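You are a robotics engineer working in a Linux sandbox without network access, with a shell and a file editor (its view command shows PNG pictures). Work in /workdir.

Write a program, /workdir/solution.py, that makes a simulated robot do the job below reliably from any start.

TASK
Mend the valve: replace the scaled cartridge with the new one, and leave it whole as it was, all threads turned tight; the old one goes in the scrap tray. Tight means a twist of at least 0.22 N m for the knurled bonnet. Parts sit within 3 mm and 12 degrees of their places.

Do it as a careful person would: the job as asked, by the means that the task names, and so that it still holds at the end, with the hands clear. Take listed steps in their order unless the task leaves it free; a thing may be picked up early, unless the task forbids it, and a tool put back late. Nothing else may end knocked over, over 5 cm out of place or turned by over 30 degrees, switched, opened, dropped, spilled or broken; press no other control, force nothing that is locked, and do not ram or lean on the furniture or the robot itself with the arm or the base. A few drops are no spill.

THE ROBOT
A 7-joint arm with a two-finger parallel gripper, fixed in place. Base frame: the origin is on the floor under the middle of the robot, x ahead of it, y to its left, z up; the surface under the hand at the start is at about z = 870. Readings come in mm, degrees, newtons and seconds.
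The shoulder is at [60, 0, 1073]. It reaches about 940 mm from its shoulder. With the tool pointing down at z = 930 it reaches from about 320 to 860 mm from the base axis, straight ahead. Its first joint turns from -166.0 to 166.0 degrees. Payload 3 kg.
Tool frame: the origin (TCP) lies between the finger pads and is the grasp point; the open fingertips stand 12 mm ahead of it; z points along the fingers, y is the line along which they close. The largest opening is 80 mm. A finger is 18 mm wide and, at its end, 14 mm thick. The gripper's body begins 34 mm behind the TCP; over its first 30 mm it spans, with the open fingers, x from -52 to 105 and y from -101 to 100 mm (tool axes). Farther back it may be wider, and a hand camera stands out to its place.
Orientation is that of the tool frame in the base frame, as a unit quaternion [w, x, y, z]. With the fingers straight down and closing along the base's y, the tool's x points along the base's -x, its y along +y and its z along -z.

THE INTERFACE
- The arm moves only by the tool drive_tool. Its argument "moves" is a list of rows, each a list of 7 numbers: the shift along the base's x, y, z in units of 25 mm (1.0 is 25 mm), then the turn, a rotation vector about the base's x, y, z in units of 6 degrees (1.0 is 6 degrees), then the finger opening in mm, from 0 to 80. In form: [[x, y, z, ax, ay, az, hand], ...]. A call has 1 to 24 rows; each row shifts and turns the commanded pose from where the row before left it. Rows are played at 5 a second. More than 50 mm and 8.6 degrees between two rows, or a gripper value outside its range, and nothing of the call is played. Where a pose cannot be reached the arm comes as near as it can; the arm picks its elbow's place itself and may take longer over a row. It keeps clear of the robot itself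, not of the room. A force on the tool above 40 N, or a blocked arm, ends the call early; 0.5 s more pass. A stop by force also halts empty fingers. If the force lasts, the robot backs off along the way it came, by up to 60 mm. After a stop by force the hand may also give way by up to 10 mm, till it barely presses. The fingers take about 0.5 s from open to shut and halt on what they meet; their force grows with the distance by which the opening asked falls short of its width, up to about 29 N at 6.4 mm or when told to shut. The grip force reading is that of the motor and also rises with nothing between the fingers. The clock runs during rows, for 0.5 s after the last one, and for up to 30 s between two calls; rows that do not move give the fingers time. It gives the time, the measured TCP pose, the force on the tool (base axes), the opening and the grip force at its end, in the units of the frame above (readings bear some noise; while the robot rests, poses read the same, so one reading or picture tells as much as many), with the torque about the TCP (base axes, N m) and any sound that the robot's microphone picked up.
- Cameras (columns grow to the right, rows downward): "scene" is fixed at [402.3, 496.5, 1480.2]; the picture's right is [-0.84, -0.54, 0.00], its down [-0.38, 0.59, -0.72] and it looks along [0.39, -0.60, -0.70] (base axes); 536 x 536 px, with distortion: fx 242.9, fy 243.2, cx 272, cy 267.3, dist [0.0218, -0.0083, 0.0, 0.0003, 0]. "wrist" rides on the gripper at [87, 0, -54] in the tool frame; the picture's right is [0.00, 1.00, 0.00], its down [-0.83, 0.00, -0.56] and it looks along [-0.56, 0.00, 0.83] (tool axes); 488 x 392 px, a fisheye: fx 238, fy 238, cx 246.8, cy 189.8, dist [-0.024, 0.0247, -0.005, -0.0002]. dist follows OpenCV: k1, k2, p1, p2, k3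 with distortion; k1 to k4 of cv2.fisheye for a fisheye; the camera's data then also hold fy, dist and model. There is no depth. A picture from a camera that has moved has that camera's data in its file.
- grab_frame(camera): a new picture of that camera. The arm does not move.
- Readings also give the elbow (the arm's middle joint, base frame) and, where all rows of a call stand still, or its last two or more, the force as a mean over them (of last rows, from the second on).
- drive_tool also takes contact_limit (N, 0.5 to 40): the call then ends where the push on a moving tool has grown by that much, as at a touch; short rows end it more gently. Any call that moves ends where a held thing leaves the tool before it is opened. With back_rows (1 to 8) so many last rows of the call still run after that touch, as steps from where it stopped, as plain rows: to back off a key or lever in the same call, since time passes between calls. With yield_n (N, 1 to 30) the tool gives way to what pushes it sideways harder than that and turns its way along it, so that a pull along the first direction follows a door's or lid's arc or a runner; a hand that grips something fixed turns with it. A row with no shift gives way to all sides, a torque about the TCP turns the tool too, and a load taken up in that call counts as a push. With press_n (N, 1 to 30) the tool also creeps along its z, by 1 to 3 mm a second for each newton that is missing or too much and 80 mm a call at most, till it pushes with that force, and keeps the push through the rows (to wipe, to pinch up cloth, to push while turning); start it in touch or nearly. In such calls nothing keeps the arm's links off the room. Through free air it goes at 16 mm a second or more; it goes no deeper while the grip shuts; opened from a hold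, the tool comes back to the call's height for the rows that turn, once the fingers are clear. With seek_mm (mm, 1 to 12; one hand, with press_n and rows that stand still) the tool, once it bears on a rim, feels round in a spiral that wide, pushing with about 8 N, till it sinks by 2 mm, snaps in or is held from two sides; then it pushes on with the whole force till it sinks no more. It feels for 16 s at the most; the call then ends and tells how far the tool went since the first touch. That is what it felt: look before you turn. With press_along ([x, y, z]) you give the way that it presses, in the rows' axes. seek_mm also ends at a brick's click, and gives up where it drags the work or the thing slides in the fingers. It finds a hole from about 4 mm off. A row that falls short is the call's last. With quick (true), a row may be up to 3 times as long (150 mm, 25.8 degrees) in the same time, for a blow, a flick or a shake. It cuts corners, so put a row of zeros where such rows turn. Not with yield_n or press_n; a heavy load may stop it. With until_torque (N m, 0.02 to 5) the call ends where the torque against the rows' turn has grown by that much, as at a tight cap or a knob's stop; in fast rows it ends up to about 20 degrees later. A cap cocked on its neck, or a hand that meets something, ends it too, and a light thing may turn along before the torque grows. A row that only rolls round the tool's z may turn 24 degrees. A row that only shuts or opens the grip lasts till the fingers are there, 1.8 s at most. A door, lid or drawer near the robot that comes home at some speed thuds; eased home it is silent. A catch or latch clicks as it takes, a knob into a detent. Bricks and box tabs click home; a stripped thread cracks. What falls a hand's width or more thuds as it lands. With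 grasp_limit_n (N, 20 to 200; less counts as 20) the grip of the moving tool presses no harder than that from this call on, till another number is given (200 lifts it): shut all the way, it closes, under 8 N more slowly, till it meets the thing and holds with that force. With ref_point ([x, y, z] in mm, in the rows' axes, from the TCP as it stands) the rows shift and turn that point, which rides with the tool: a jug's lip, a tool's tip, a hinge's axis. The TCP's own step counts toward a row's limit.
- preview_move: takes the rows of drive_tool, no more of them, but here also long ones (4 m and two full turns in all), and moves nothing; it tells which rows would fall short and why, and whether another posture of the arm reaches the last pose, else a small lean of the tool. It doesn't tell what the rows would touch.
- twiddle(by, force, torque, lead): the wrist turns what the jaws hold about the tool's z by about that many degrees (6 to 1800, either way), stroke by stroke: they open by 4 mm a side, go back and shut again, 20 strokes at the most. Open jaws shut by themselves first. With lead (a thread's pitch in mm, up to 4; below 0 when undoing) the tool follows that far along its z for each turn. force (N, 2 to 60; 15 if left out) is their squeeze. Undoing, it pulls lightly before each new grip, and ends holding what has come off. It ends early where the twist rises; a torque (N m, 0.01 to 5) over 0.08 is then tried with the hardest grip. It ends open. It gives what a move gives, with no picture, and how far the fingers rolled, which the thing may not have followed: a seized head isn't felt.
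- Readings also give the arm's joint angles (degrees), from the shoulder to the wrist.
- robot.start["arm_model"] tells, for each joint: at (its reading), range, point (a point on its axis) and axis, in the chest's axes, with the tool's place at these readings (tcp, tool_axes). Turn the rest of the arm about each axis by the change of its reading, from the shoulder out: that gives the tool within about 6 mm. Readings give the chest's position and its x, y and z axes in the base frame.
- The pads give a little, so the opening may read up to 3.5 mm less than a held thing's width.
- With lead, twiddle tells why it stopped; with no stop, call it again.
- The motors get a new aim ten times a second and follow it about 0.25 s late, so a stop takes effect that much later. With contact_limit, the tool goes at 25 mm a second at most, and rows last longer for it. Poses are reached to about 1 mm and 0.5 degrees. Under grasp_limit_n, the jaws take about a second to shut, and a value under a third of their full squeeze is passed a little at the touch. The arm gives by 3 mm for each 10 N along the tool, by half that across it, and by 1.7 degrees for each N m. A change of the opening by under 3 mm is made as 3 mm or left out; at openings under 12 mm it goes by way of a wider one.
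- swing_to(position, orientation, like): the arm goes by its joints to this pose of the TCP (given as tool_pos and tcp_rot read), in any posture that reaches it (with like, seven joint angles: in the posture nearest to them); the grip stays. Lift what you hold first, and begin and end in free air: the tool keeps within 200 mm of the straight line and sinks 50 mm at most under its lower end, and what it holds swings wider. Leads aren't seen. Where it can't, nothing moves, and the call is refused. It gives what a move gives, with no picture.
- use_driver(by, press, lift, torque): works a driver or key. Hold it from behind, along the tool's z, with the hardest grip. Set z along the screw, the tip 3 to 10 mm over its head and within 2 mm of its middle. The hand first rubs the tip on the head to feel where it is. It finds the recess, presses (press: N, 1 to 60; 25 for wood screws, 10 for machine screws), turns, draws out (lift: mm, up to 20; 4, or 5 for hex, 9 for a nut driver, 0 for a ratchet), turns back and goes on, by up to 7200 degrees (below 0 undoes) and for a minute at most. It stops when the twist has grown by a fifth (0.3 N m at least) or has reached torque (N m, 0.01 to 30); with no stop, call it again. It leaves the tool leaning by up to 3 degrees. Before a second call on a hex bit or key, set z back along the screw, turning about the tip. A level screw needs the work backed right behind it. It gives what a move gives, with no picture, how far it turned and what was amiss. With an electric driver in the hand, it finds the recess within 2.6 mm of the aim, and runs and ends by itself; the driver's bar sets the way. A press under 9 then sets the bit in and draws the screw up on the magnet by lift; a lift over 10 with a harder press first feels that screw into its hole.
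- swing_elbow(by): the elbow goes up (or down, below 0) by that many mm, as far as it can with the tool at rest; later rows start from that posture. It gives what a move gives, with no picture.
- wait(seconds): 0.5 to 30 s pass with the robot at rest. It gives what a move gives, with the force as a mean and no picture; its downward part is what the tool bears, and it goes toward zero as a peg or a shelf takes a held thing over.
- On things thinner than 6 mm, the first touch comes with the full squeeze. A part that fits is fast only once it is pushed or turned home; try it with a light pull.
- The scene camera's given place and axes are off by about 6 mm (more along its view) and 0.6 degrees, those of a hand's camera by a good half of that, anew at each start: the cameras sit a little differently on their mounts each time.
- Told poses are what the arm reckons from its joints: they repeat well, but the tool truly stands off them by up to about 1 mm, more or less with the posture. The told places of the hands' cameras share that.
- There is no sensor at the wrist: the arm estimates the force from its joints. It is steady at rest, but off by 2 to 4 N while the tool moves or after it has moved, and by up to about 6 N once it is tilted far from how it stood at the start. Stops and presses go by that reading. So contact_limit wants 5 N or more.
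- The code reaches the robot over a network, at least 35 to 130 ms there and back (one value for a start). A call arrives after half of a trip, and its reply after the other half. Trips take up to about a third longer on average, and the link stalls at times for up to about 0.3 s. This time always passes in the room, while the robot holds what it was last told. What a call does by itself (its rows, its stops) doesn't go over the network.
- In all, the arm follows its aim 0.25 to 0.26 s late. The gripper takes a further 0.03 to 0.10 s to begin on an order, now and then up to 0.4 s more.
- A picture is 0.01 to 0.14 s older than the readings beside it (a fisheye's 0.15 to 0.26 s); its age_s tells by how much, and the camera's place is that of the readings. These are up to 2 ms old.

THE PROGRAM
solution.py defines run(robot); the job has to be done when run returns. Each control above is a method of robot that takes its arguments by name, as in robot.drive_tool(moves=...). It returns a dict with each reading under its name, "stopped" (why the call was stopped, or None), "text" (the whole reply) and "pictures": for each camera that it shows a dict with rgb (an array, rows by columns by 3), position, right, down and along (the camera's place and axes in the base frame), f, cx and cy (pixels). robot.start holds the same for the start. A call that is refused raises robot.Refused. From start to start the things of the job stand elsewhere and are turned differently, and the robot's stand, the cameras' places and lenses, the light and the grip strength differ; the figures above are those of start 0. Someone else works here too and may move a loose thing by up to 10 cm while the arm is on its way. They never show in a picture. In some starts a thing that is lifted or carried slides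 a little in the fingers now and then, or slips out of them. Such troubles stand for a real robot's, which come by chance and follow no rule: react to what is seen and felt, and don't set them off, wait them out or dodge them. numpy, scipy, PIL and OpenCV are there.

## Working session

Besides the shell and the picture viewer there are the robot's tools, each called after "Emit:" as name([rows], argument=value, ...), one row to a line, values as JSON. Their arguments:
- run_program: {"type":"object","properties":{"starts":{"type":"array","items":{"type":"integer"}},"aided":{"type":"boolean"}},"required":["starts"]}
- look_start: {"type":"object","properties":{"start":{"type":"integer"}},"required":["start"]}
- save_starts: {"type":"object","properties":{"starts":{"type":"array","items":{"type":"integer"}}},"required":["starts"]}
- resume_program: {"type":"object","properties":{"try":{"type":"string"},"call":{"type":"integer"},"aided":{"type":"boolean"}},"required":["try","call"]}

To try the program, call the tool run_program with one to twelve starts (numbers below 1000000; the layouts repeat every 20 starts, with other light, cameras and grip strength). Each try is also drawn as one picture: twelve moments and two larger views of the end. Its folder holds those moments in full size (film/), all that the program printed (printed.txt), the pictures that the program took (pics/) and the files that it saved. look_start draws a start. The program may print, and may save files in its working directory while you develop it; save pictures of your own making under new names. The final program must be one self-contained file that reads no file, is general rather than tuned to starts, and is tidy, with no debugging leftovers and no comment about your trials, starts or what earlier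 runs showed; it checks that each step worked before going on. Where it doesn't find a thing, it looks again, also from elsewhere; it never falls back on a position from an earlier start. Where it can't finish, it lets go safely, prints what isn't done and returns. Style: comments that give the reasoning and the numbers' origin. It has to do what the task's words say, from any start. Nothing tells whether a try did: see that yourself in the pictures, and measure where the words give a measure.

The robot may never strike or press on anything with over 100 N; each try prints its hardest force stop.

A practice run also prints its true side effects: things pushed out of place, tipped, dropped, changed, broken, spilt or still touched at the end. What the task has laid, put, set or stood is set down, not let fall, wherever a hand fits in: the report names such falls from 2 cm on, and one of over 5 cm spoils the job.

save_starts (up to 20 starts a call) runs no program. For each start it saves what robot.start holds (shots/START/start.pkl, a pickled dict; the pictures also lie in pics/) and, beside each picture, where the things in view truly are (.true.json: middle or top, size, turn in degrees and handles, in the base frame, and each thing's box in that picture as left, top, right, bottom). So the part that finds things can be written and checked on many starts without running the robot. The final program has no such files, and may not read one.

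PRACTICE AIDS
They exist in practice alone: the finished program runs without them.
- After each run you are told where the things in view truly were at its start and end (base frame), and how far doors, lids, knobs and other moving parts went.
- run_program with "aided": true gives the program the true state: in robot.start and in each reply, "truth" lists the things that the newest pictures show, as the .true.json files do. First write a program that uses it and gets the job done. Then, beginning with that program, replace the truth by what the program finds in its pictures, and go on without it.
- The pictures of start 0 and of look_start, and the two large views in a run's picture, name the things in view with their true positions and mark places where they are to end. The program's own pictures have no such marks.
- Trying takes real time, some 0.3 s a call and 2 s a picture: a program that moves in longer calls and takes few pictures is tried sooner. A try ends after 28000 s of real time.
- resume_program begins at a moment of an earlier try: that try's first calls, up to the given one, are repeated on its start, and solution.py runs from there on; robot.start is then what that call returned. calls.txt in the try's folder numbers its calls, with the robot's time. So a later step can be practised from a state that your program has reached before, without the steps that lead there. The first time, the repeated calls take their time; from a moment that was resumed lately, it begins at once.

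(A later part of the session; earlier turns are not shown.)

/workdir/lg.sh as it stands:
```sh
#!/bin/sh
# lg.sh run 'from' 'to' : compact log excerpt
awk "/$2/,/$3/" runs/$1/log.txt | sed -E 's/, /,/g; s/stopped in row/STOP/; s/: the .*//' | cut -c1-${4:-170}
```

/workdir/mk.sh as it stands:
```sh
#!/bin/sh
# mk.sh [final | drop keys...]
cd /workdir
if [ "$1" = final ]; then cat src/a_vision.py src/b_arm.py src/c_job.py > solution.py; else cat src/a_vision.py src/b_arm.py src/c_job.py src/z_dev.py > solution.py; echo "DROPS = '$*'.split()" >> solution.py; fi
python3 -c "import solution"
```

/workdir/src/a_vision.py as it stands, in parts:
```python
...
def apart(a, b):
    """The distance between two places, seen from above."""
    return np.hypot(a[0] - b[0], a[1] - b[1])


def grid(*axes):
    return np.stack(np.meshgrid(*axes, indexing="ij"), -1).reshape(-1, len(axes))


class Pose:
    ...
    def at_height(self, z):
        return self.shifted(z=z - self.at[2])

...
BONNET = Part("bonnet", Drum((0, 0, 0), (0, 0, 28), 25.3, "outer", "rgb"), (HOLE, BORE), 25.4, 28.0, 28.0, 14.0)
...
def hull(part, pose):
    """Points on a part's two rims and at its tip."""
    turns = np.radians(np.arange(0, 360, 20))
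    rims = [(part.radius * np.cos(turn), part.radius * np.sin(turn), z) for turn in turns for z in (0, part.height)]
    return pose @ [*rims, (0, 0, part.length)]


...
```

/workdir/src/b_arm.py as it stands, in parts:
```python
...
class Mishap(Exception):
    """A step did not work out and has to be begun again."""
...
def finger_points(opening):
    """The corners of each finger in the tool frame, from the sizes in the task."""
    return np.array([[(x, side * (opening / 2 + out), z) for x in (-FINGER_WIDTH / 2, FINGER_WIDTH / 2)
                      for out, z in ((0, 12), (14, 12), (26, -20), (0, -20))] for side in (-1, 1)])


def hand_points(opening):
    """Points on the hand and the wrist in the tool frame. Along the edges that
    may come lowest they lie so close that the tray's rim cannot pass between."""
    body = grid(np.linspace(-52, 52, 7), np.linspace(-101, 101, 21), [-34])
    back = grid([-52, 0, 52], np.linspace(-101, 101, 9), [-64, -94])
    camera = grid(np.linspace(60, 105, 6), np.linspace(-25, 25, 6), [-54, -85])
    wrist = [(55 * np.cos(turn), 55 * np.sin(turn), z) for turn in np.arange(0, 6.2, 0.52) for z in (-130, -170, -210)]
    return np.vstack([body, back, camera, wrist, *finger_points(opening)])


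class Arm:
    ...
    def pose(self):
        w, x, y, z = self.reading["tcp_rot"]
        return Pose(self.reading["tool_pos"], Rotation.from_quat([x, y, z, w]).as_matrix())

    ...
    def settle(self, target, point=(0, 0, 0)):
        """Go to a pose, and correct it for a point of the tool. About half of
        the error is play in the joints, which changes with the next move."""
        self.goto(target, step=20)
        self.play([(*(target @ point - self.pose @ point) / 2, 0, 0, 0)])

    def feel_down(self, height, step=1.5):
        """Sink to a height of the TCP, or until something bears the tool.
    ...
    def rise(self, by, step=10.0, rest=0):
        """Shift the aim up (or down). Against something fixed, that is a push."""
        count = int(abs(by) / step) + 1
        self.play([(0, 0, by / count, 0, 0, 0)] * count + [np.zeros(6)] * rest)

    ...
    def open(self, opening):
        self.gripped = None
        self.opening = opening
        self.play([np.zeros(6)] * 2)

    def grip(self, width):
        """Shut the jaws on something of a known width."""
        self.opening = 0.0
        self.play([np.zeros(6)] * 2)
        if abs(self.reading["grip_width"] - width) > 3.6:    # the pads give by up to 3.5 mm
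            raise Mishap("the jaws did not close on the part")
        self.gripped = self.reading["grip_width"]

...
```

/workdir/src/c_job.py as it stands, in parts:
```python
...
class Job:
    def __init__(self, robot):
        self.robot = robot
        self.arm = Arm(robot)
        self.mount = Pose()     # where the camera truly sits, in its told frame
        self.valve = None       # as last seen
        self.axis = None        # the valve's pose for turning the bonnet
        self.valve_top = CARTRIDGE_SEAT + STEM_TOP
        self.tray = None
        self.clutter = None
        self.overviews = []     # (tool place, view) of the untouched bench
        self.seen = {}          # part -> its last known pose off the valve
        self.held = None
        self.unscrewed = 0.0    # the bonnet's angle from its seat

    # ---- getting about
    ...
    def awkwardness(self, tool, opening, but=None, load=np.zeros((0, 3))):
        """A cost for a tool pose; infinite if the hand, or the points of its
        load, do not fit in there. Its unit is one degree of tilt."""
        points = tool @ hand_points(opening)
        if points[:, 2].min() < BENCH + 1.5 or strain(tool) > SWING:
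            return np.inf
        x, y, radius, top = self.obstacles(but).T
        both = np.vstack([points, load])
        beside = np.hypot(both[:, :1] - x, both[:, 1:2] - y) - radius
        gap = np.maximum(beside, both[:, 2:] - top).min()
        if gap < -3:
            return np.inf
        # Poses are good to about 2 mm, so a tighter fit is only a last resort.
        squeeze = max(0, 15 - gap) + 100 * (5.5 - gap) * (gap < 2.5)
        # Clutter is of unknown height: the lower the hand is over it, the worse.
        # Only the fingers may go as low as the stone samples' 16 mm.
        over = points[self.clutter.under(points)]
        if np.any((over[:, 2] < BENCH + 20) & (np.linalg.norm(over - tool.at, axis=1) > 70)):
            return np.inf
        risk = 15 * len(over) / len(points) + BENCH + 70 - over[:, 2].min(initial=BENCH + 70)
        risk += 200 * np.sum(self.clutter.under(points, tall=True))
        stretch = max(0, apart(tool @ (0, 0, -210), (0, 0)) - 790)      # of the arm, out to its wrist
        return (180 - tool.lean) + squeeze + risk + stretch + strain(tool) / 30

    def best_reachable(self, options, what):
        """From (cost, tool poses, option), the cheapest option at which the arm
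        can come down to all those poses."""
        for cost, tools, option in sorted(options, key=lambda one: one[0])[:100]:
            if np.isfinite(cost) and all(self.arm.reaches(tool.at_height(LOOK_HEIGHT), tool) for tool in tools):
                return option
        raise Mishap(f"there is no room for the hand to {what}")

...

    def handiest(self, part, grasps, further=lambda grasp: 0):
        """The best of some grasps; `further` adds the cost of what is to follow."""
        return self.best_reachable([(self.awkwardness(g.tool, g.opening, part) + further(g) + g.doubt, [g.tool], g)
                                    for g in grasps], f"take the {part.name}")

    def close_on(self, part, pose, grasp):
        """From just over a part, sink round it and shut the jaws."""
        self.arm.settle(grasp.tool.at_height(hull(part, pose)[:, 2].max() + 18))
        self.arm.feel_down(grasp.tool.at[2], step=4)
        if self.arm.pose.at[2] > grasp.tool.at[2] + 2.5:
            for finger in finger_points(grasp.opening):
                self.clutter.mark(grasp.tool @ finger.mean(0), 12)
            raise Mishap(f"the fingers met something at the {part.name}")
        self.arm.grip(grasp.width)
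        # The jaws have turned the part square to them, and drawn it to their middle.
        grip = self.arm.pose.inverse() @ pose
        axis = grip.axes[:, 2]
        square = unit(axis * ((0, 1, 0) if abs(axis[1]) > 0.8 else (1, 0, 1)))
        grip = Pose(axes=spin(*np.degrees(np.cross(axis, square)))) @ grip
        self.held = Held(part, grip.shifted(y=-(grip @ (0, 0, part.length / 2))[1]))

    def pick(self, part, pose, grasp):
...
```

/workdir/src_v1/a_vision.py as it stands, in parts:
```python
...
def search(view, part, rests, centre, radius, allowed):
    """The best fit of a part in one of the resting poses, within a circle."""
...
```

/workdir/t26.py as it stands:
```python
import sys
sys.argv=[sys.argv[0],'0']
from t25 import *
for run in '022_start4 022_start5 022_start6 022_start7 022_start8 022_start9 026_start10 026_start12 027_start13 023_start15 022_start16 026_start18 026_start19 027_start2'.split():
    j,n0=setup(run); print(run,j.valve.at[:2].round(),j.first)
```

```bash
cd /workdir && python3 - <<'E'
p='src/b_arm.py'; s=open(p).read()
s=s.replace('''    return np.vstack([body, back, camera, wrist, *finger_points(opening)])
''','''    # Nothing else may come between the jaws, or it would be pinched too.
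    jaws = grid([0], np.linspace(-1, 1, 15) * (opening / 2 + 14), [12])
    return np.vstack([body, back, camera, wrist, jaws, *finger_points(opening)])
''')
open(p,'w').write(s)
p='src/c_job.py'; s=open(p).read()
old=s[s.index("        gap = np.maximum(beside, both"):s.index("        # Clutter is of unknown height")]
new='''        gaps = np.maximum(beside, both[:, 2:] - top).min(0)
        # Poses are good to about 2 mm. A tighter fit is a last resort, and never
        # one with the tray's thin rim.
        if np.any(gaps < np.where(radius > 10, -3, 2.5)):
            return np.inf
        squeeze = max(0, 15 - gaps.min()) + 100 * (5.5 - gaps.min()) * (gaps.min() < 2.5)
'''
s=s.replace(old,new)
old=s[s.index("    def handiest(self"):s.index("        self.arm.grip(grasp.width)\n")]
new='''    def handiest(self, part, grasps, further=lambda grasp: 0):
        """The best of some grasps; `further` adds the cost of what is to follow."""
        def cost(grasp):
            failures = sum(apart(tool.at, grasp.tool.at) < 15 and abs(tool.axes[:, 1] @ grasp.tool.axes[:, 1]) > 0.95
                           for tool in self.hindered)
            return self.awkwardness(grasp.tool, grasp.opening, part) + further(grasp) + grasp.doubt + 150 * failures

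        return self.best_reachable([(cost(grasp), [grasp.tool], grasp) for grasp in grasps], f"take the {part.name}")

    def close_on(self, part, pose, grasp):
        """From just over a part, sink round it and shut the jaws."""
        top = hull(part, pose)[:, 2].max()
        self.arm.settle(grasp.tool.at_height(top + 18))
        self.arm.feel_down(grasp.tool.at[2], step=4)
        if self.arm.pose.at[2] > grasp.tool.at[2] + 2.5:
            # If a finger has landed on something low, the upper 10 mm of a standing bonnet will do.
            if part is not BONNET or pose.lean > 8 or self.arm.pose.at[2] > top + 1:
                self.hindered.append(grasp.tool)
                raise Mishap(f"the fingers met something at the {part.name}")
            self.arm.rise(2, rest=1)
'''
s=s.replace(old,new)
s=s.replace('''        self.held = None
        self.unscrewed = 0.0''','''        self.held = None
        self.hindered = []      # tool poses that the fingers could not sink to
        self.unscrewed = 0.0''')
open(p,'w').write(s)
E
./mk.sh; timeout 570 python3 t28.py | tail -3;  python3 t26.py | head -4
```

```text
023_start15 [-41  74] -4 gap 0 [0, 0, 0, 0, 0]
026_start10 [-80  70] -154 gap 0 [0, 0, 0, 0, 0]
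140 6 [1 0 0 0 2]
022_start4 [657. 226.] put[44, -124]h90t0c20 2.3s
022_start5 [604. 225.] put[52, -164]h-30t0c3 1.9s
022_start6 [706. 225.] put[36, -116]h90t0c20 1.7s
022_start7 [605. 176.] put[84, -164]h-45t0c3 2.0s
```

```bash
cd /workdir && ./mk.sh b o n b2 && tail -1 solution.py
```

```text
DROPS = 'b o n b2'.split()
```

Emit:
run_program(starts=[101,104,111,117], aided=true)

```text
start 101: the program ran to its end; ended at 741 s after 499 calls; force stops 0; side effects: none; picture: runs/030_start101/film.png
truly, at the start (base frame, mm): new cartridge middle [628.0, 366.0, 900.0], turned -61.0 degrees; knurled bonnet middle [605.0, 175.0, 973.0], turned -90.0 degrees; scaled cartridge middle [604.0, 175.0, 972.0], turned -90.0 degrees; tray top [504.0, 424.0, 874.0], turned -82.0 degrees; flood light head middle [758.0, -145.0, 1023.0], turned to 0.0 degrees (shut 0.0, open 60.0); stone sample middle [520.0, 19.0, 878.0], turned -96.0 degrees; stone sample middle [521.0, -112.0, 878.0], turned -90.0 degrees; shower valve middle [605.0, 175.0, 920.0], turned -90.0 degrees
truly, at the end (base frame, mm): new cartridge middle [604.0, 175.0, 972.0], turned -91.0 degrees; knurled bonnet middle [605.0, 175.0, 973.0], turned -41.0 degrees; scaled cartridge middle [503.0, 425.0, 904.0], turned -149.0 degrees; tray top [504.0, 424.0, 874.0], turned -82.0 degrees; shower valve middle [605.0, 175.0, 920.0], turned -90.0 degrees; canvas drop cloth middle [717.0, 395.0, 891.0], its own corners [[695.0, 403.0, 872.0], [773.0, 271.0, 871.0], [711.0, 344.0, 928.0], [612.0, 531.0, 872.0]], 17% lying open; stone sample middle [520.0, 19.0, 878.0], turned -96.0 degrees; scrap tray middle [504.0, 424.0, 881.0], turned -82.0 degrees; island cabinet drawer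 middle [631.0, 400.0, 740.0], slid to 0.0 (shut 0.0, open 400.0); stone sample middle [521.0, -112.0, 878.0], turned -90.0 degrees; shower valve leaflet middle [924.0, 417.0, 1003.0], turned -88.0 degrees; flood light head middle [758.0, -145.0, 1023.0], turned to 0.0 degrees (shut 0.0, open 60.0)
truly, parts that move: flood light head turns from 0 (shut) to 60 (open) degrees: 0 at the start, 0 to 0 on the way, 0 at the end; island cabinet drawer slides from 0 (shut) to 400 (open) mm: 0 at the start, 0 to 0 on the way, 0 at the end; drawer cabinet drawer slides from 0 (shut) to 400 (open) mm: 0 at the start, 0 to 0 on the way, 0 at the end; flood light switch turns from 0 (shut) to 50 (open) degrees: -0 at the start, -0 to -0 on the way, -0 at the end
DROP b
Trouble: the part slipped out of the fingers.
Trouble: the part slipped out of the fingers.
DROP o
Trouble: the part slipped out of the fingers.
DROP n
Trouble: the part slipped out of the fingers.
DROP b2
Trouble: the part slipped out of the fingers.
Trouble: the part slipped out of the fingers.
The bonnet is tight, at 0.47 N m.
The valve is mended.

start 104: the program ran to its end; ended at 728 s after 458 calls; force stops 0; side effects: wj bonnet was dropped, not set down; wj cartridge was dropped, not set down; picture: runs/030_start104/film.png
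truly, at the start (base frame, mm): new cartridge middle [609.0, 330.0, 900.0], turned -98.0 degrees; knurled bonnet middle [655.0, 225.0, 973.0], turned -90.0 degrees; scaled cartridge middle [654.0, 225.0, 972.0], turned -90.0 degrees; tray top [545.0, 439.0, 874.0], turned -91.0 degrees; stone sample middle [571.0, -62.0, 878.0], turned -90.0 degrees; stone sample middle [570.0, 70.0, 878.0], turned -96.0 degrees; flood light head middle [808.0, -94.0, 1023.0], turned to 0.0 degrees (shut 0.0, open 60.0); shower valve middle [655.0, 225.0, 920.0], turned -90.0 degrees
truly, at the end (base frame, mm): new cartridge middle [652.0, 225.0, 972.0], turned -88.0 degrees; knurled bonnet middle [804.0, 96.0, 884.0], turned 15.0 degrees; scaled cartridge middle [559.0, 408.0, 892.0], turned -2.0 degrees; tray top [545.0, 437.0, 874.0], turned -91.0 degrees; flood light head middle [808.0, -94.0, 1023.0], turned to 0.0 degrees (shut 0.0, open 60.0); shower valve middle [654.0, 225.0, 920.0], turned -90.0 degrees; stone sample middle [570.0, 70.0, 878.0], turned -96.0 degrees; stone sample middle [571.0, -62.0, 878.0], turned -90.0 degrees; flood light middle [858.0, -136.0, 955.0], turned -130.0 degrees; drawer cabinet drawer middle [681.0, -152.0, 740.0], slid to 0.0 (shut 0.0, open 400.0); canvas drop cloth middle [767.0, 445.0, 891.0], its own corners [[744.0, 453.0, 872.0], [822.0, 321.0, 871.0], [761.0, 395.0, 928.0], [662.0, 581.0, 872.0]], 17% lying open
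truly, parts that move: flood light head turns from 0 (shut) to 60 (open) degrees: 0 at the start, 0 to 0 on the way, 0 at the end; island cabinet drawer slides from 0 (shut) to 400 (open) mm: 0 at the start, 0 to 0 on the way, 0 at the end; drawer cabinet drawer slides from 0 (shut) to 400 (open) mm: 0 at the start, 0 to 0 on the way, 0 at the end; flood light switch turns from 0 (shut) to 50 (open) degrees: -0 at the start, -0 to -0 on the way, -0 at the end
DROP b
Trouble: the part slipped out of the fingers.
DROP o
Trouble: the part slipped out of the fingers.
Trouble: there is no room for the hand to take the old cartridge.
Trouble: the part slipped out of the fingers.
DROP n
Trouble: the part slipped out of the fingers.
DROP b2
Trouble: the part slipped out of the fingers.
Trouble: the part slipped out of the fingers.
Trouble: the bonnet does not go on to the valve.
Trouble: there is no room for the hand to put the bonnet down.
Trouble: the bonnet has moved.
Not done: screw the bonnet on tight.

start 111: the program ran to its end; ended at 883 s after 511 calls; force stops 0; side effects: flood head was changed; picture: runs/030_start111/film.png
truly, at the start (base frame, mm): new cartridge middle [418.0, 328.0, 900.0], turned 47.0 degrees; knurled bonnet middle [505.0, 225.0, 973.0], turned -90.0 degrees; scaled cartridge middle [504.0, 225.0, 972.0], turned -90.0 degrees; tray top [421.0, 474.0, 874.0], turned -87.0 degrees; scrap tray middle [421.0, 474.0, 881.0], turned -87.0 degrees
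truly, at the end (base frame, mm): new cartridge middle [508.0, 228.0, 972.0], turned -89.0 degrees; knurled bonnet middle [596.0, 25.0, 896.0], turned 43.0 degrees; scaled cartridge middle [424.0, 475.0, 904.0], turned -55.0 degrees; tray top [421.0, 474.0, 874.0], turned -87.0 degrees; flood light head middle [672.0, -71.0, 1022.0], turned to 16.7 degrees (shut 0.0, open 60.0); flood light middle [717.0, -117.0, 955.0], turned -136.0 degrees; stone sample middle [420.0, 70.0, 878.0], turned -96.0 degrees; stone sample middle [421.0, -62.0, 878.0], turned -90.0 degrees; shower valve middle [509.0, 227.0, 920.0], turned -90.0 degrees; drawer cabinet drawer middle [531.0, -152.0, 740.0], slid to 0.0 (shut 0.0, open 400.0); hammer middle [620.0, -350.0, 886.0], turned -175.0 degrees
truly, parts that move: flood light head turns from 0 (shut) to 60 (open) degrees: 0 at the start, 0 to 16.7 on the way, 16.7 at the end; island cabinet drawer slides from 0 (shut) to 400 (open) mm: 0 at the start, 0 to 0 on the way, 0 at the end; drawer cabinet drawer slides from 0 (shut) to 400 (open) mm: 0 at the start, 0 to 0 on the way, 0 at the end; flood light switch turns from 0 (shut) to 50 (open) degrees: -0 at the start, -0 to -0 on the way, -0 at the end
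DROP b
Trouble: the part slipped out of the fingers.
DROP o
Trouble: the part slipped out of the fingers.
DROP n
Trouble: the part slipped out of the fingers.
DROP b2
Trouble: the part slipped out of the fingers.
Trouble: the bonnet was not found.
Trouble: the bonnet was not found.
Trouble: the bonnet was not found.
Trouble: the fingers met something at the bonnet.
Not done: screw the bonnet on tight.

start 117: the program ran to its end; ended at 497 s after 325 calls; force stops 0; side effects: wj cartridge on the floor; wj bonnet was dropped, not set down; wj cartridge was dropped, not set down; picture: runs/030_start117/film.png
truly, at the start (base frame, mm): new cartridge middle [455.0, 311.0, 900.0], turned -81.0 degrees; knurled bonnet middle [555.0, 225.0, 973.0], turned -90.0 degrees; scaled cartridge middle [554.0, 225.0, 972.0], turned -90.0 degrees; tray top [552.0, 361.0, 874.0], turned -88.0 degrees; scrap tray middle [552.0, 361.0, 881.0], turned -88.0 degrees; shower valve middle [555.0, 225.0, 920.0], turned -90.0 degrees
truly, at the end (base frame, mm): new cartridge middle [-3.0, 316.0, 16.0], turned -78.0 degrees; knurled bonnet middle [539.0, -5.0, 892.0], turned 144.0 degrees; scaled cartridge middle [551.0, 333.0, 904.0], turned -114.0 degrees; tray top [552.0, 361.0, 874.0], turned -88.0 degrees; shower valve middle [555.0, 225.0, 920.0], turned -90.0 degrees; stone sample middle [470.0, 70.0, 878.0], turned -96.0 degrees; scrap tray middle [552.0, 361.0, 881.0], turned -88.0 degrees; stone sample middle [471.0, -62.0, 878.0], turned -90.0 degrees; canvas drop cloth middle [667.0, 445.0, 891.0], its own corners [[644.0, 453.0, 872.0], [722.0, 321.0, 871.0], [661.0, 395.0, 928.0], [562.0, 581.0, 872.0]], 17% lying open; flood light head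 middle [708.0, -94.0, 1023.0], turned to 0.0 degrees (shut 0.0, open 60.0); island cabinet drawer middle [581.0, 450.0, 740.0], slid to 0.0 (shut 0.0, open 400.0); shower valve leaflet middle [865.0, 378.0, 1003.0], turned -91.0 degrees
truly, parts that move: flood light head turns from 0 (shut) to 60 (open) degrees: 0 at the start, 0 to 0 on the way, 0 at the end; island cabinet drawer slides from 0 (shut) to 400 (open) mm: 0 at the start, 0 to 0 on the way, 0 at the end; drawer cabinet drawer slides from 0 (shut) to 400 (open) mm: 0 at the start, 0 to 0 on the way, 0 at the end
DROP b
Trouble: the part slipped out of the fingers.
DROP o
Trouble: the part slipped out of the fingers.
Trouble: the old cartridge has moved.
Trouble: the new cartridge has moved.
DROP n
Trouble: the part slipped out of the fingers.
Trouble: the new cartridge was not found.
Trouble: the new cartridge was not found.
Trouble: the new cartridge was not found.
Not done: fit the new cartridge; screw the bonnet on tight.
```

```bash
cd /workdir && ./lg.sh 030_start104 'DROP b2' 'zzz' 200 | grep -v '     fit ' | sed -E 's/S\[[^ ]* N[^ ]* //; s/ V\[[^ ]*//' | grep -E '^(<<|!!|>> set_down)|STOP|DROP|LEADS' | grep -vE 'look_at|is_home|recover|<< pick|<< stand_up|!! put_on|height_on' | cut -c1-150 | head -44
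```

```text
DROP b2 9
!! bring_over_valve the part slipped out of the fingers
LEADS bonnet [[713.0,141.0,902.0],[648.0,221.0,926.0],[688.0,226.0,934.0],[683.0,161.0,894.0]] truth [717.0,138.0,884.0]
<< examine <[714.5,138.0,870.0] yaw -165.3 lean 0.0> 
<< locate <[714.5,138.0,870.0] yaw -165.3 lean 0.0> 
<< handiest Grasp<[714.5,138.0,893.0] yaw -75.0 lean 170.0> h 105 
<< close_on None grip <[4.3,0.0,23.0] yaw -75.2 lean 169.9>[-0.176 -0.    -0.984] part <[714.6,138.1,870.0] yaw -0.0 lean 0.0>
<< check_grip None grip <[3.4,0.3,22.6] yaw -75.2 lean 169.3>[-0.186  0.    -0.983] part <[714.1,138.7,877.7] yaw -0.0 lean 0.6>
#313 t475.0 4r  [714.1,137.4,970.2] h104.9 l10.0 F [-1.9,1.0,-1.4] Mz -0.11 w 0.0 K[715,138,891]174/180 STOP 4
!! bring_over_valve the part slipped out of the fingers
LEADS bonnet [[707.0,141.0,902.0],[642.0,221.0,934.0],[687.0,226.0,926.0],[597.0,226.0,910.0],[677.0,156.0,894.0],[642.0,261.0,926.0]] truth [715.0,13
<< examine <[707.4,139.8,870.0] yaw -166.1 lean 0.0> 
<< locate <[707.4,139.8,870.0] yaw -166.1 lean 0.0> 
<< handiest Grasp<[707.4,139.8,893.0] yaw -75.0 lean 170.0> h 105 
<< close_on None grip <[4.1,-0.0,22.5] yaw -75.1 lean 170.1>[-0.172  0.    -0.985] part <[707.3,139.8,870.0] yaw -0.0 lean 0.2>
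<< check_grip None grip <[3.9,0.1,21.8] yaw -75.1 lean 169.6>[-0.18  -0.001 -0.984] part <[707.0,139.8,878.4] yaw -0.0 lean 0.4>
<< check_grip None grip <[4.3,-0.2,22.6] yaw -75.2 lean 168.0>[-0.207  0.006 -0.978] part <[652.3,225.8,1011.9] yaw -14.4 lean 1.8>
<< bring_over_valve None valve <[653.1,225.5,870.0] yaw -179.6 lean 0.0>
#351 t538.7 24r conta [652.7,225.1,1007.5] h90.5 l12.0 F [-1.4,-1.4,0.4] Mz 0.15 w 50.0 K[653,225,998]165/178 STOP 18
#352 t540.0 15r conta [652.5,225.1,1007.2] h90.5 l12.0 F [-1.0,-1.4,0.8] Mz 0.21 w 50.0 K[653,225,998]165/179 STOP 4
<< check_grip None grip <[4.5,0.0,22.3] yaw -75.2 lean 167.7>[-0.212  0.009 -0.977] part <[653.0,225.1,1007.7] yaw -14.7 lean 0.6>
#357 t547.4 24r conta [653.7,225.2,1007.1] h90.4 l12.3 F [-1.9,-1.5,0.9] Mz 0.19 w 50.0 K[654,225,998]166/180 STOP 18
#358 t548.8 15r conta [653.7,225.1,1007.1] h90.4 l12.3 F [-1.4,-1.6,1.7] Mz 0.14 w 50.0 K[654,224,998]166/180 STOP 4
<< check_grip None grip <[4.0,0.2,22.6] yaw -75.2 lean 167.5>[-0.217  0.013 -0.976] part <[652.7,226.1,1006.6] yaw -14.9 lean 0.2>
#363 t556.3 24r conta [655.3,224.6,1007.1] h90.4 l12.4 F [-1.7,-1.3,-0.2] Mz 0.24 w 50.0 K[655,224,998]166/180 STOP 18
#364 t557.5 15r conta [655.3,224.5,1007.1] h90.4 l12.4 F [-1.7,-1.7,0.2] Mz 0.24 w 50.0 K[655,224,998]166/180 STOP 4
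<< check_grip None grip <[5.2,0.0,22.1] yaw -75.3 lean 166.2>[-0.238  0.018 -0.971] part <[654.6,224.2,1006.8] yaw -14.9 lean 1.4>
#369 t565.0 24r conta [651.8,225.0,1007.0] h90.9 l13.9 F [-1.9,-1.2,0.8] Mz -0.03 w 50.0 K[652,225,998]167/180 STOP 19
#370 t566.4 15r conta [651.9,224.9,1007.0] h90.9 l13.9 F [-1.4,0.2,2.0] Mz 0.03 w 50.0 K[652,224,998]167/180 STOP 4
<< check_grip None grip <[5.5,0.0,22.2] yaw -75.4 lean 165.1>[-0.257  0.022 -0.966] part <[651.4,225.4,1006.5] yaw -14.5 lean 1.0>
#375 t573.9 24r conta [654.0,226.1,1006.9] h90.8 l15.0 F [-1.8,-0.6,0.2] Mz 0.11 w 50.0 K[654,226,998]167/180 STOP 19
#376 t575.2 14r conta [654.1,226.1,1006.9] h90.8 l15.0 F [-2.5,-0.6,0.2] Mz 0.19 w 50.0 K[654,226,998]167/180 STOP 4
<< check_grip None grip <[4.6,0.1,22.6] yaw -75.4 lean 164.8>[-0.261  0.027 -0.965] part <[652.9,228.0,1006.5] yaw -14.6 lean 0.2>
#381 t582.6 24r conta [654.0,222.4,1007.1] h90.8 l15.0 F [-1.1,-0.9,-0.9] Mz 0.13 w 50.0 K[654,222,998]167/180 STOP 18
#382 t583.9 15r conta [654.1,222.3,1007.1] h90.8 l15.0 F [-0.6,-1.5,-0.8] Mz 0.06 w 50.0 K[654,222,998]167/180 STOP 4
<< check_grip None grip <[4.5,-0.1,22.5] yaw -75.4 lean 164.8>[-0.26   0.032 -0.965] part <[653.2,223.8,1006.8] yaw -14.7 lean 0.5>
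!! feed the bonnet does not go on to the valve
>> set_down <[741.1,61.9,894.5] yaw 120.0 lean 168.0>
#390 t599.4 14r conta [741.4,62.9,893.0] h-60.1 l11.8 F [-0.2,0.4,0.2] Mz 0.0 w 50.0 K[741,63,884]17/180 STOP 13
#391 t600.7 5r conta [740.6,62.2,892.9] h-60.1 l11.8 F [-1.1,0.2,0.9] Mz -0.04 w 50.0 K[741,62,884]17/180 STOP 4
<< set_down None 
<< park None 
LEADS bonnet [[743.0,61.0,886.0],[638.0,221.0,942.0],[688.0,226.0,926.0]] truth [741.0,62.0,884.0]
<< examine <[739.6,62.3,898.0] yaw 110.2 lean 180.0> 
```

```bash
cd /workdir && ./lg.sh 030_start111 'DROP b2' 'zzz' 200 | grep -v '     fit ' | sed -E 's/S\[[^ ]* N[^ ]* //; s/ V\[[^ ]*//' | grep -E '^(<<|!!|>> set_down|>> examine)|STOP|DROP|LEADS' | grep -vE 'look_at|is_home|recover|<< pick|<< stand_up|!! put_on|height_on|!! stand' | cut -c1-150 | head -44
```

```text
DROP b2 13
!! bring_over_valve the part slipped out of the fingers
LEADS bonnet [[561.0,-124.0,886.0],[496.0,221.0,934.0],[551.0,231.0,918.0]] truth [554.0,-118.0,896.0]
>> examine bonnet [561.0,-124.0,886.0]
<< examine None 
>> examine bonnet [551.0,231.0,918.0]
<< examine None 
>> examine bonnet [496.0,221.0,934.0]
<< examine None 
!! locate the bonnet was not found
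LEADS bonnet [[561.0,-124.0,886.0],[501.0,226.0,926.0],[541.0,226.0,934.0],[836.0,181.0,958.0]] truth [554.0,-118.0,896.0]
>> examine bonnet [561.0,-124.0,886.0]
<< examine None 
>> examine bonnet [836.0,181.0,958.0]
<< examine None 
>> examine bonnet [501.0,226.0,926.0]
<< examine None 
>> examine bonnet [541.0,226.0,934.0]
<< examine None 
!! locate the bonnet was not found
LEADS bonnet [[561.0,-124.0,886.0],[501.0,221.0,926.0],[551.0,231.0,926.0],[511.0,261.0,918.0]] truth [554.0,-118.0,896.0]
>> examine bonnet [561.0,-124.0,886.0]
<< examine None 
>> examine bonnet [551.0,231.0,926.0]
<< examine None 
>> examine bonnet [501.0,221.0,926.0]
<< examine None 
>> examine bonnet [511.0,261.0,918.0]
<< examine None 
!! locate the bonnet was not found
LEADS bonnet [[551.0,-109.0,886.0],[516.0,241.0,886.0],[546.0,226.0,926.0],[511.0,201.0,902.0]] truth [547.0,-108.0,895.0]
>> examine bonnet [551.0,-109.0,886.0]
<< examine <[559.8,-114.5,895.4] yaw 155.2 lean 90.0> 
<< locate <[559.8,-114.5,895.4] yaw 155.2 lean 90.0> 
<< handiest Grasp<[547.1,-108.6,895.4] yaw 155.2 lean 154.0> h -25 
<< close_on None grip <[-12.9,-0.0,6.2] yaw -0.9 lean 116.2>[ 0.897  0.    -0.441] part <[560.3,-113.5,895.4] yaw -24.7 lean 90.0>
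<< check_grip None grip <[-13.9,-0.3,7.8] yaw -0.7 lean 119.0>[ 0.875 -0.    -0.484] part <[561.7,-115.1,902.7] yaw 154.6 lean 87.2>
>> set_down <[589.0,27.1,896.8] yaw 135.0 lean 156.0>
#482 t828.8 15r conta [589.9,27.0,900.3] h-45.1 l24.1 F [-1.6,-1.2,-1.3] Mz 0.0 w 50.1 K[589,27,900]48/88 STOP 10
#483 t830.3 7r conta [592.0,26.0,898.5] h-45.4 l24.2 F [-1.2,0.0,-1.5] Mz -0.07 w 50.1 K[591,26,898]47/88 STOP 5
#484 t831.7 6r conta [593.9,25.3,896.7] h-45.9 l24.3 F [-1.6,0.1,-1.6] Mz -0.05 w 50.1 K[593,26,897]47/88 STOP 5
#485 t833.3 5r conta [593.9,24.3,895.7] h-46.1 l24.4 F [-0.8,1.1,-3.4] Mz -0.09 w 50.1 K[593,24,896]46/88 STOP 5
#486 t834.8 5r conta [595.8,23.6,895.6] h-46.4 l24.8 F [-0.8,1.5,-1.1] Mz -0.05 w 50.1 K[595,24,896]46/88 STOP 5
<< set_down None 
```

```bash
cd /workdir && cat > t30.py <<'E'
import glob,re
for f in sorted(glob.glob('runs/0[23]*/log.txt')):
    L=open(f).read().split('\n'); held=None
    for i,l in enumerate(L):
        m=re.match(r'>> close_on (\w)',l)
        if m: held={'b':'K','o':'S','n':'N'}[m.group(1)]
        if l.startswith('!!') and 'slipped' in l and not L[i-1].startswith('!!'):
            hook=any(x.startswith('DROP') for x in L[i-4:i])
            nxt=next(x for x in L[i:] if 'PIC' in x); st=re.search(held+r'\[[^ ]*',nxt); prev=[x for x in L[:i] if re.match(r'#\d+ t',x)]
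            pos=re.search(r'\[[^\]]*\]',prev[-1]).group(0); v=re.search(r'V\[[^\]]*\]',nxt)
            if not hook: print(f.split('/')[1],held,l.split()[1],'tcp',pos,'->',st and st.group(0),v and v.group(0))
E
python3 t30.py; ls -d runs/0[23]*/ | wc -l
```

```text
022_start15 N bring_over_valve tcp [469.2, 420.3, 1042.8] -> N[299,35,17]-106/90 V[606,276,920]
024_start2 S lay_in_tray tcp [578.0, 299.5, 1031.4] -> S[545,310,888]133/90 V[606,225,920]
024_start2 N bring_over_valve tcp [532.6, 304.8, 993.7] -> N[491,314,900]-124/0 V[606,225,920]
025_start13 S lay_in_tray tcp [570.8, 209.9, 1008.4] -> S[557,201,900]-107/0 V[605,126,920]
025_start13 N bring_over_valve tcp [520.4, 242.5, 993.6] -> N[519,250,900]-101/0 V[605,126,920]
025_start13 K bring_over_valve tcp [704.9, 7.0, 921.6] -> K[697,5,884]-34/0 V[605,126,920]
025_start13 S lay_in_tray tcp [559.5, 201.2, 935.8] -> S[559,200,900]-105/0 V[604,125,920]
025_start2 S scrap_old_cartridge tcp [606.7, 225.6, 1041.7] -> S[604,225,972]-89/0 V[606,226,920]
027_start13 N bring_over_valve tcp [575.1, 168.2, 1041.3] -> N[583,223,887]146/90 V[605,126,920]
027_start13 K bring_over_valve tcp [655.4, 54.6, 979.0] -> K[643,23,884]-33/0 V[605,126,920]
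027_start2 K set_down tcp [606.6, 225.1, 1032.8] -> K[605,225,981]18/0 V[605,225,920]
028_start16 S lay_in_tray tcp [622.6, 232.7, 1003.9] -> S[646,206,938]-122/0 V[556,176,920]
030_start101 S scrap_old_cartridge tcp [605.0, 175.1, 1041.8] -> S[603,175,972]-91/0 V[605,175,920]
030_start101 K bring_over_valve tcp [639.8, 87.3, 979.8] -> K[650,77,884]-16/0 V[605,175,920]
030_start104 N bring_over_valve tcp [609.2, 330.1, 957.6] -> N[608,331,900]-99/0 V[654,225,920]
030_start104 K bring_over_valve tcp [714.1, 137.4, 970.2] -> K[715,138,891]174/180 V[654,225,920]
45
```

```bash
cd /workdir && ./lg.sh 030_start104 'DROP b2' '!! feed' 200 | grep -E 'PIC|examine' | sed -E 's/S\[[^ ]* N[^ ]* //; s/ V\[[^ ]*//' | head -14; ./lg.sh 030_start104 '!! feed' 'zzz' 200 | grep -E 'PIC|examine' | sed -E 's/S\[[^ ]* N[^ ]* //; s/ V\[[^ ]*//' | head -10; cat t5.py | head -20
```

```text
#285 PIC 72 K[717,138,884]174/180
#288 PIC 73 K[717,138,884]174/180
#290 PIC 74 K[717,138,884]174/180
#292 PIC 75 K[717,138,884]174/180
>> examine bonnet [713.0,141.0,902.0]
#295 PIC 76 K[717,138,884]174/180
#297 PIC 77 K[717,138,884]174/180
#299 PIC 78 K[717,138,884]174/180
#301 PIC 79 K[717,138,884]174/180
<< examine <[714.5,138.0,870.0] yaw -165.3 lean 0.0> 
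#306 PIC 80 K[717,138,884]174/180
#312 PIC 81 K[715,138,891]174/180
#318 PIC 82 K[715,138,891]174/180
#321 PIC 83 K[715,138,891]174/180
#396 PIC 99 K[741,62,884]17/180
#398 PIC 100 K[741,62,884]17/180
#401 PIC 101 K[741,62,884]17/180
#403 PIC 102 K[741,62,884]17/180
#405 PIC 103 K[741,62,884]17/180
>> examine bonnet [743.0,61.0,886.0]
#408 PIC 104 K[741,62,884]17/180
#410 PIC 105 K[741,62,884]17/180
#412 PIC 106 K[741,62,884]17/180
#414 PIC 107 K[741,62,884]17/180
from t3 import *
def around(v,p,r): 
    c=np.int32(v.project(p)); c=np.clip(c,r,(488-r,392-r)); return (c[0]-r,c[1]-r,c[0]+r,c[1]+r)
if __name__=='__main__':
  ims=[]
  for run,n,part,at in [('015_start12',17,BONNET,(620.5,3.5,870)),('015_start12',20,BONNET,(620.5,3.5,870)),('015_start12',21,BONNET,(620.5,3.5,870)),('015_start12',33,BONNET,None),('015_start13',16,NEW,None),('015_start16',18,NEW,None)]:
    d,v=load(run,n); p=Pose(at) if at else d['valve'].at_height(959 if part is BONNET else 942)
    ims.append(draw(v,part.drums,p,k=4,box=around(v,middle(part,p),65),txt=f'{run} {n}'))
  sheet(ims,3)
```

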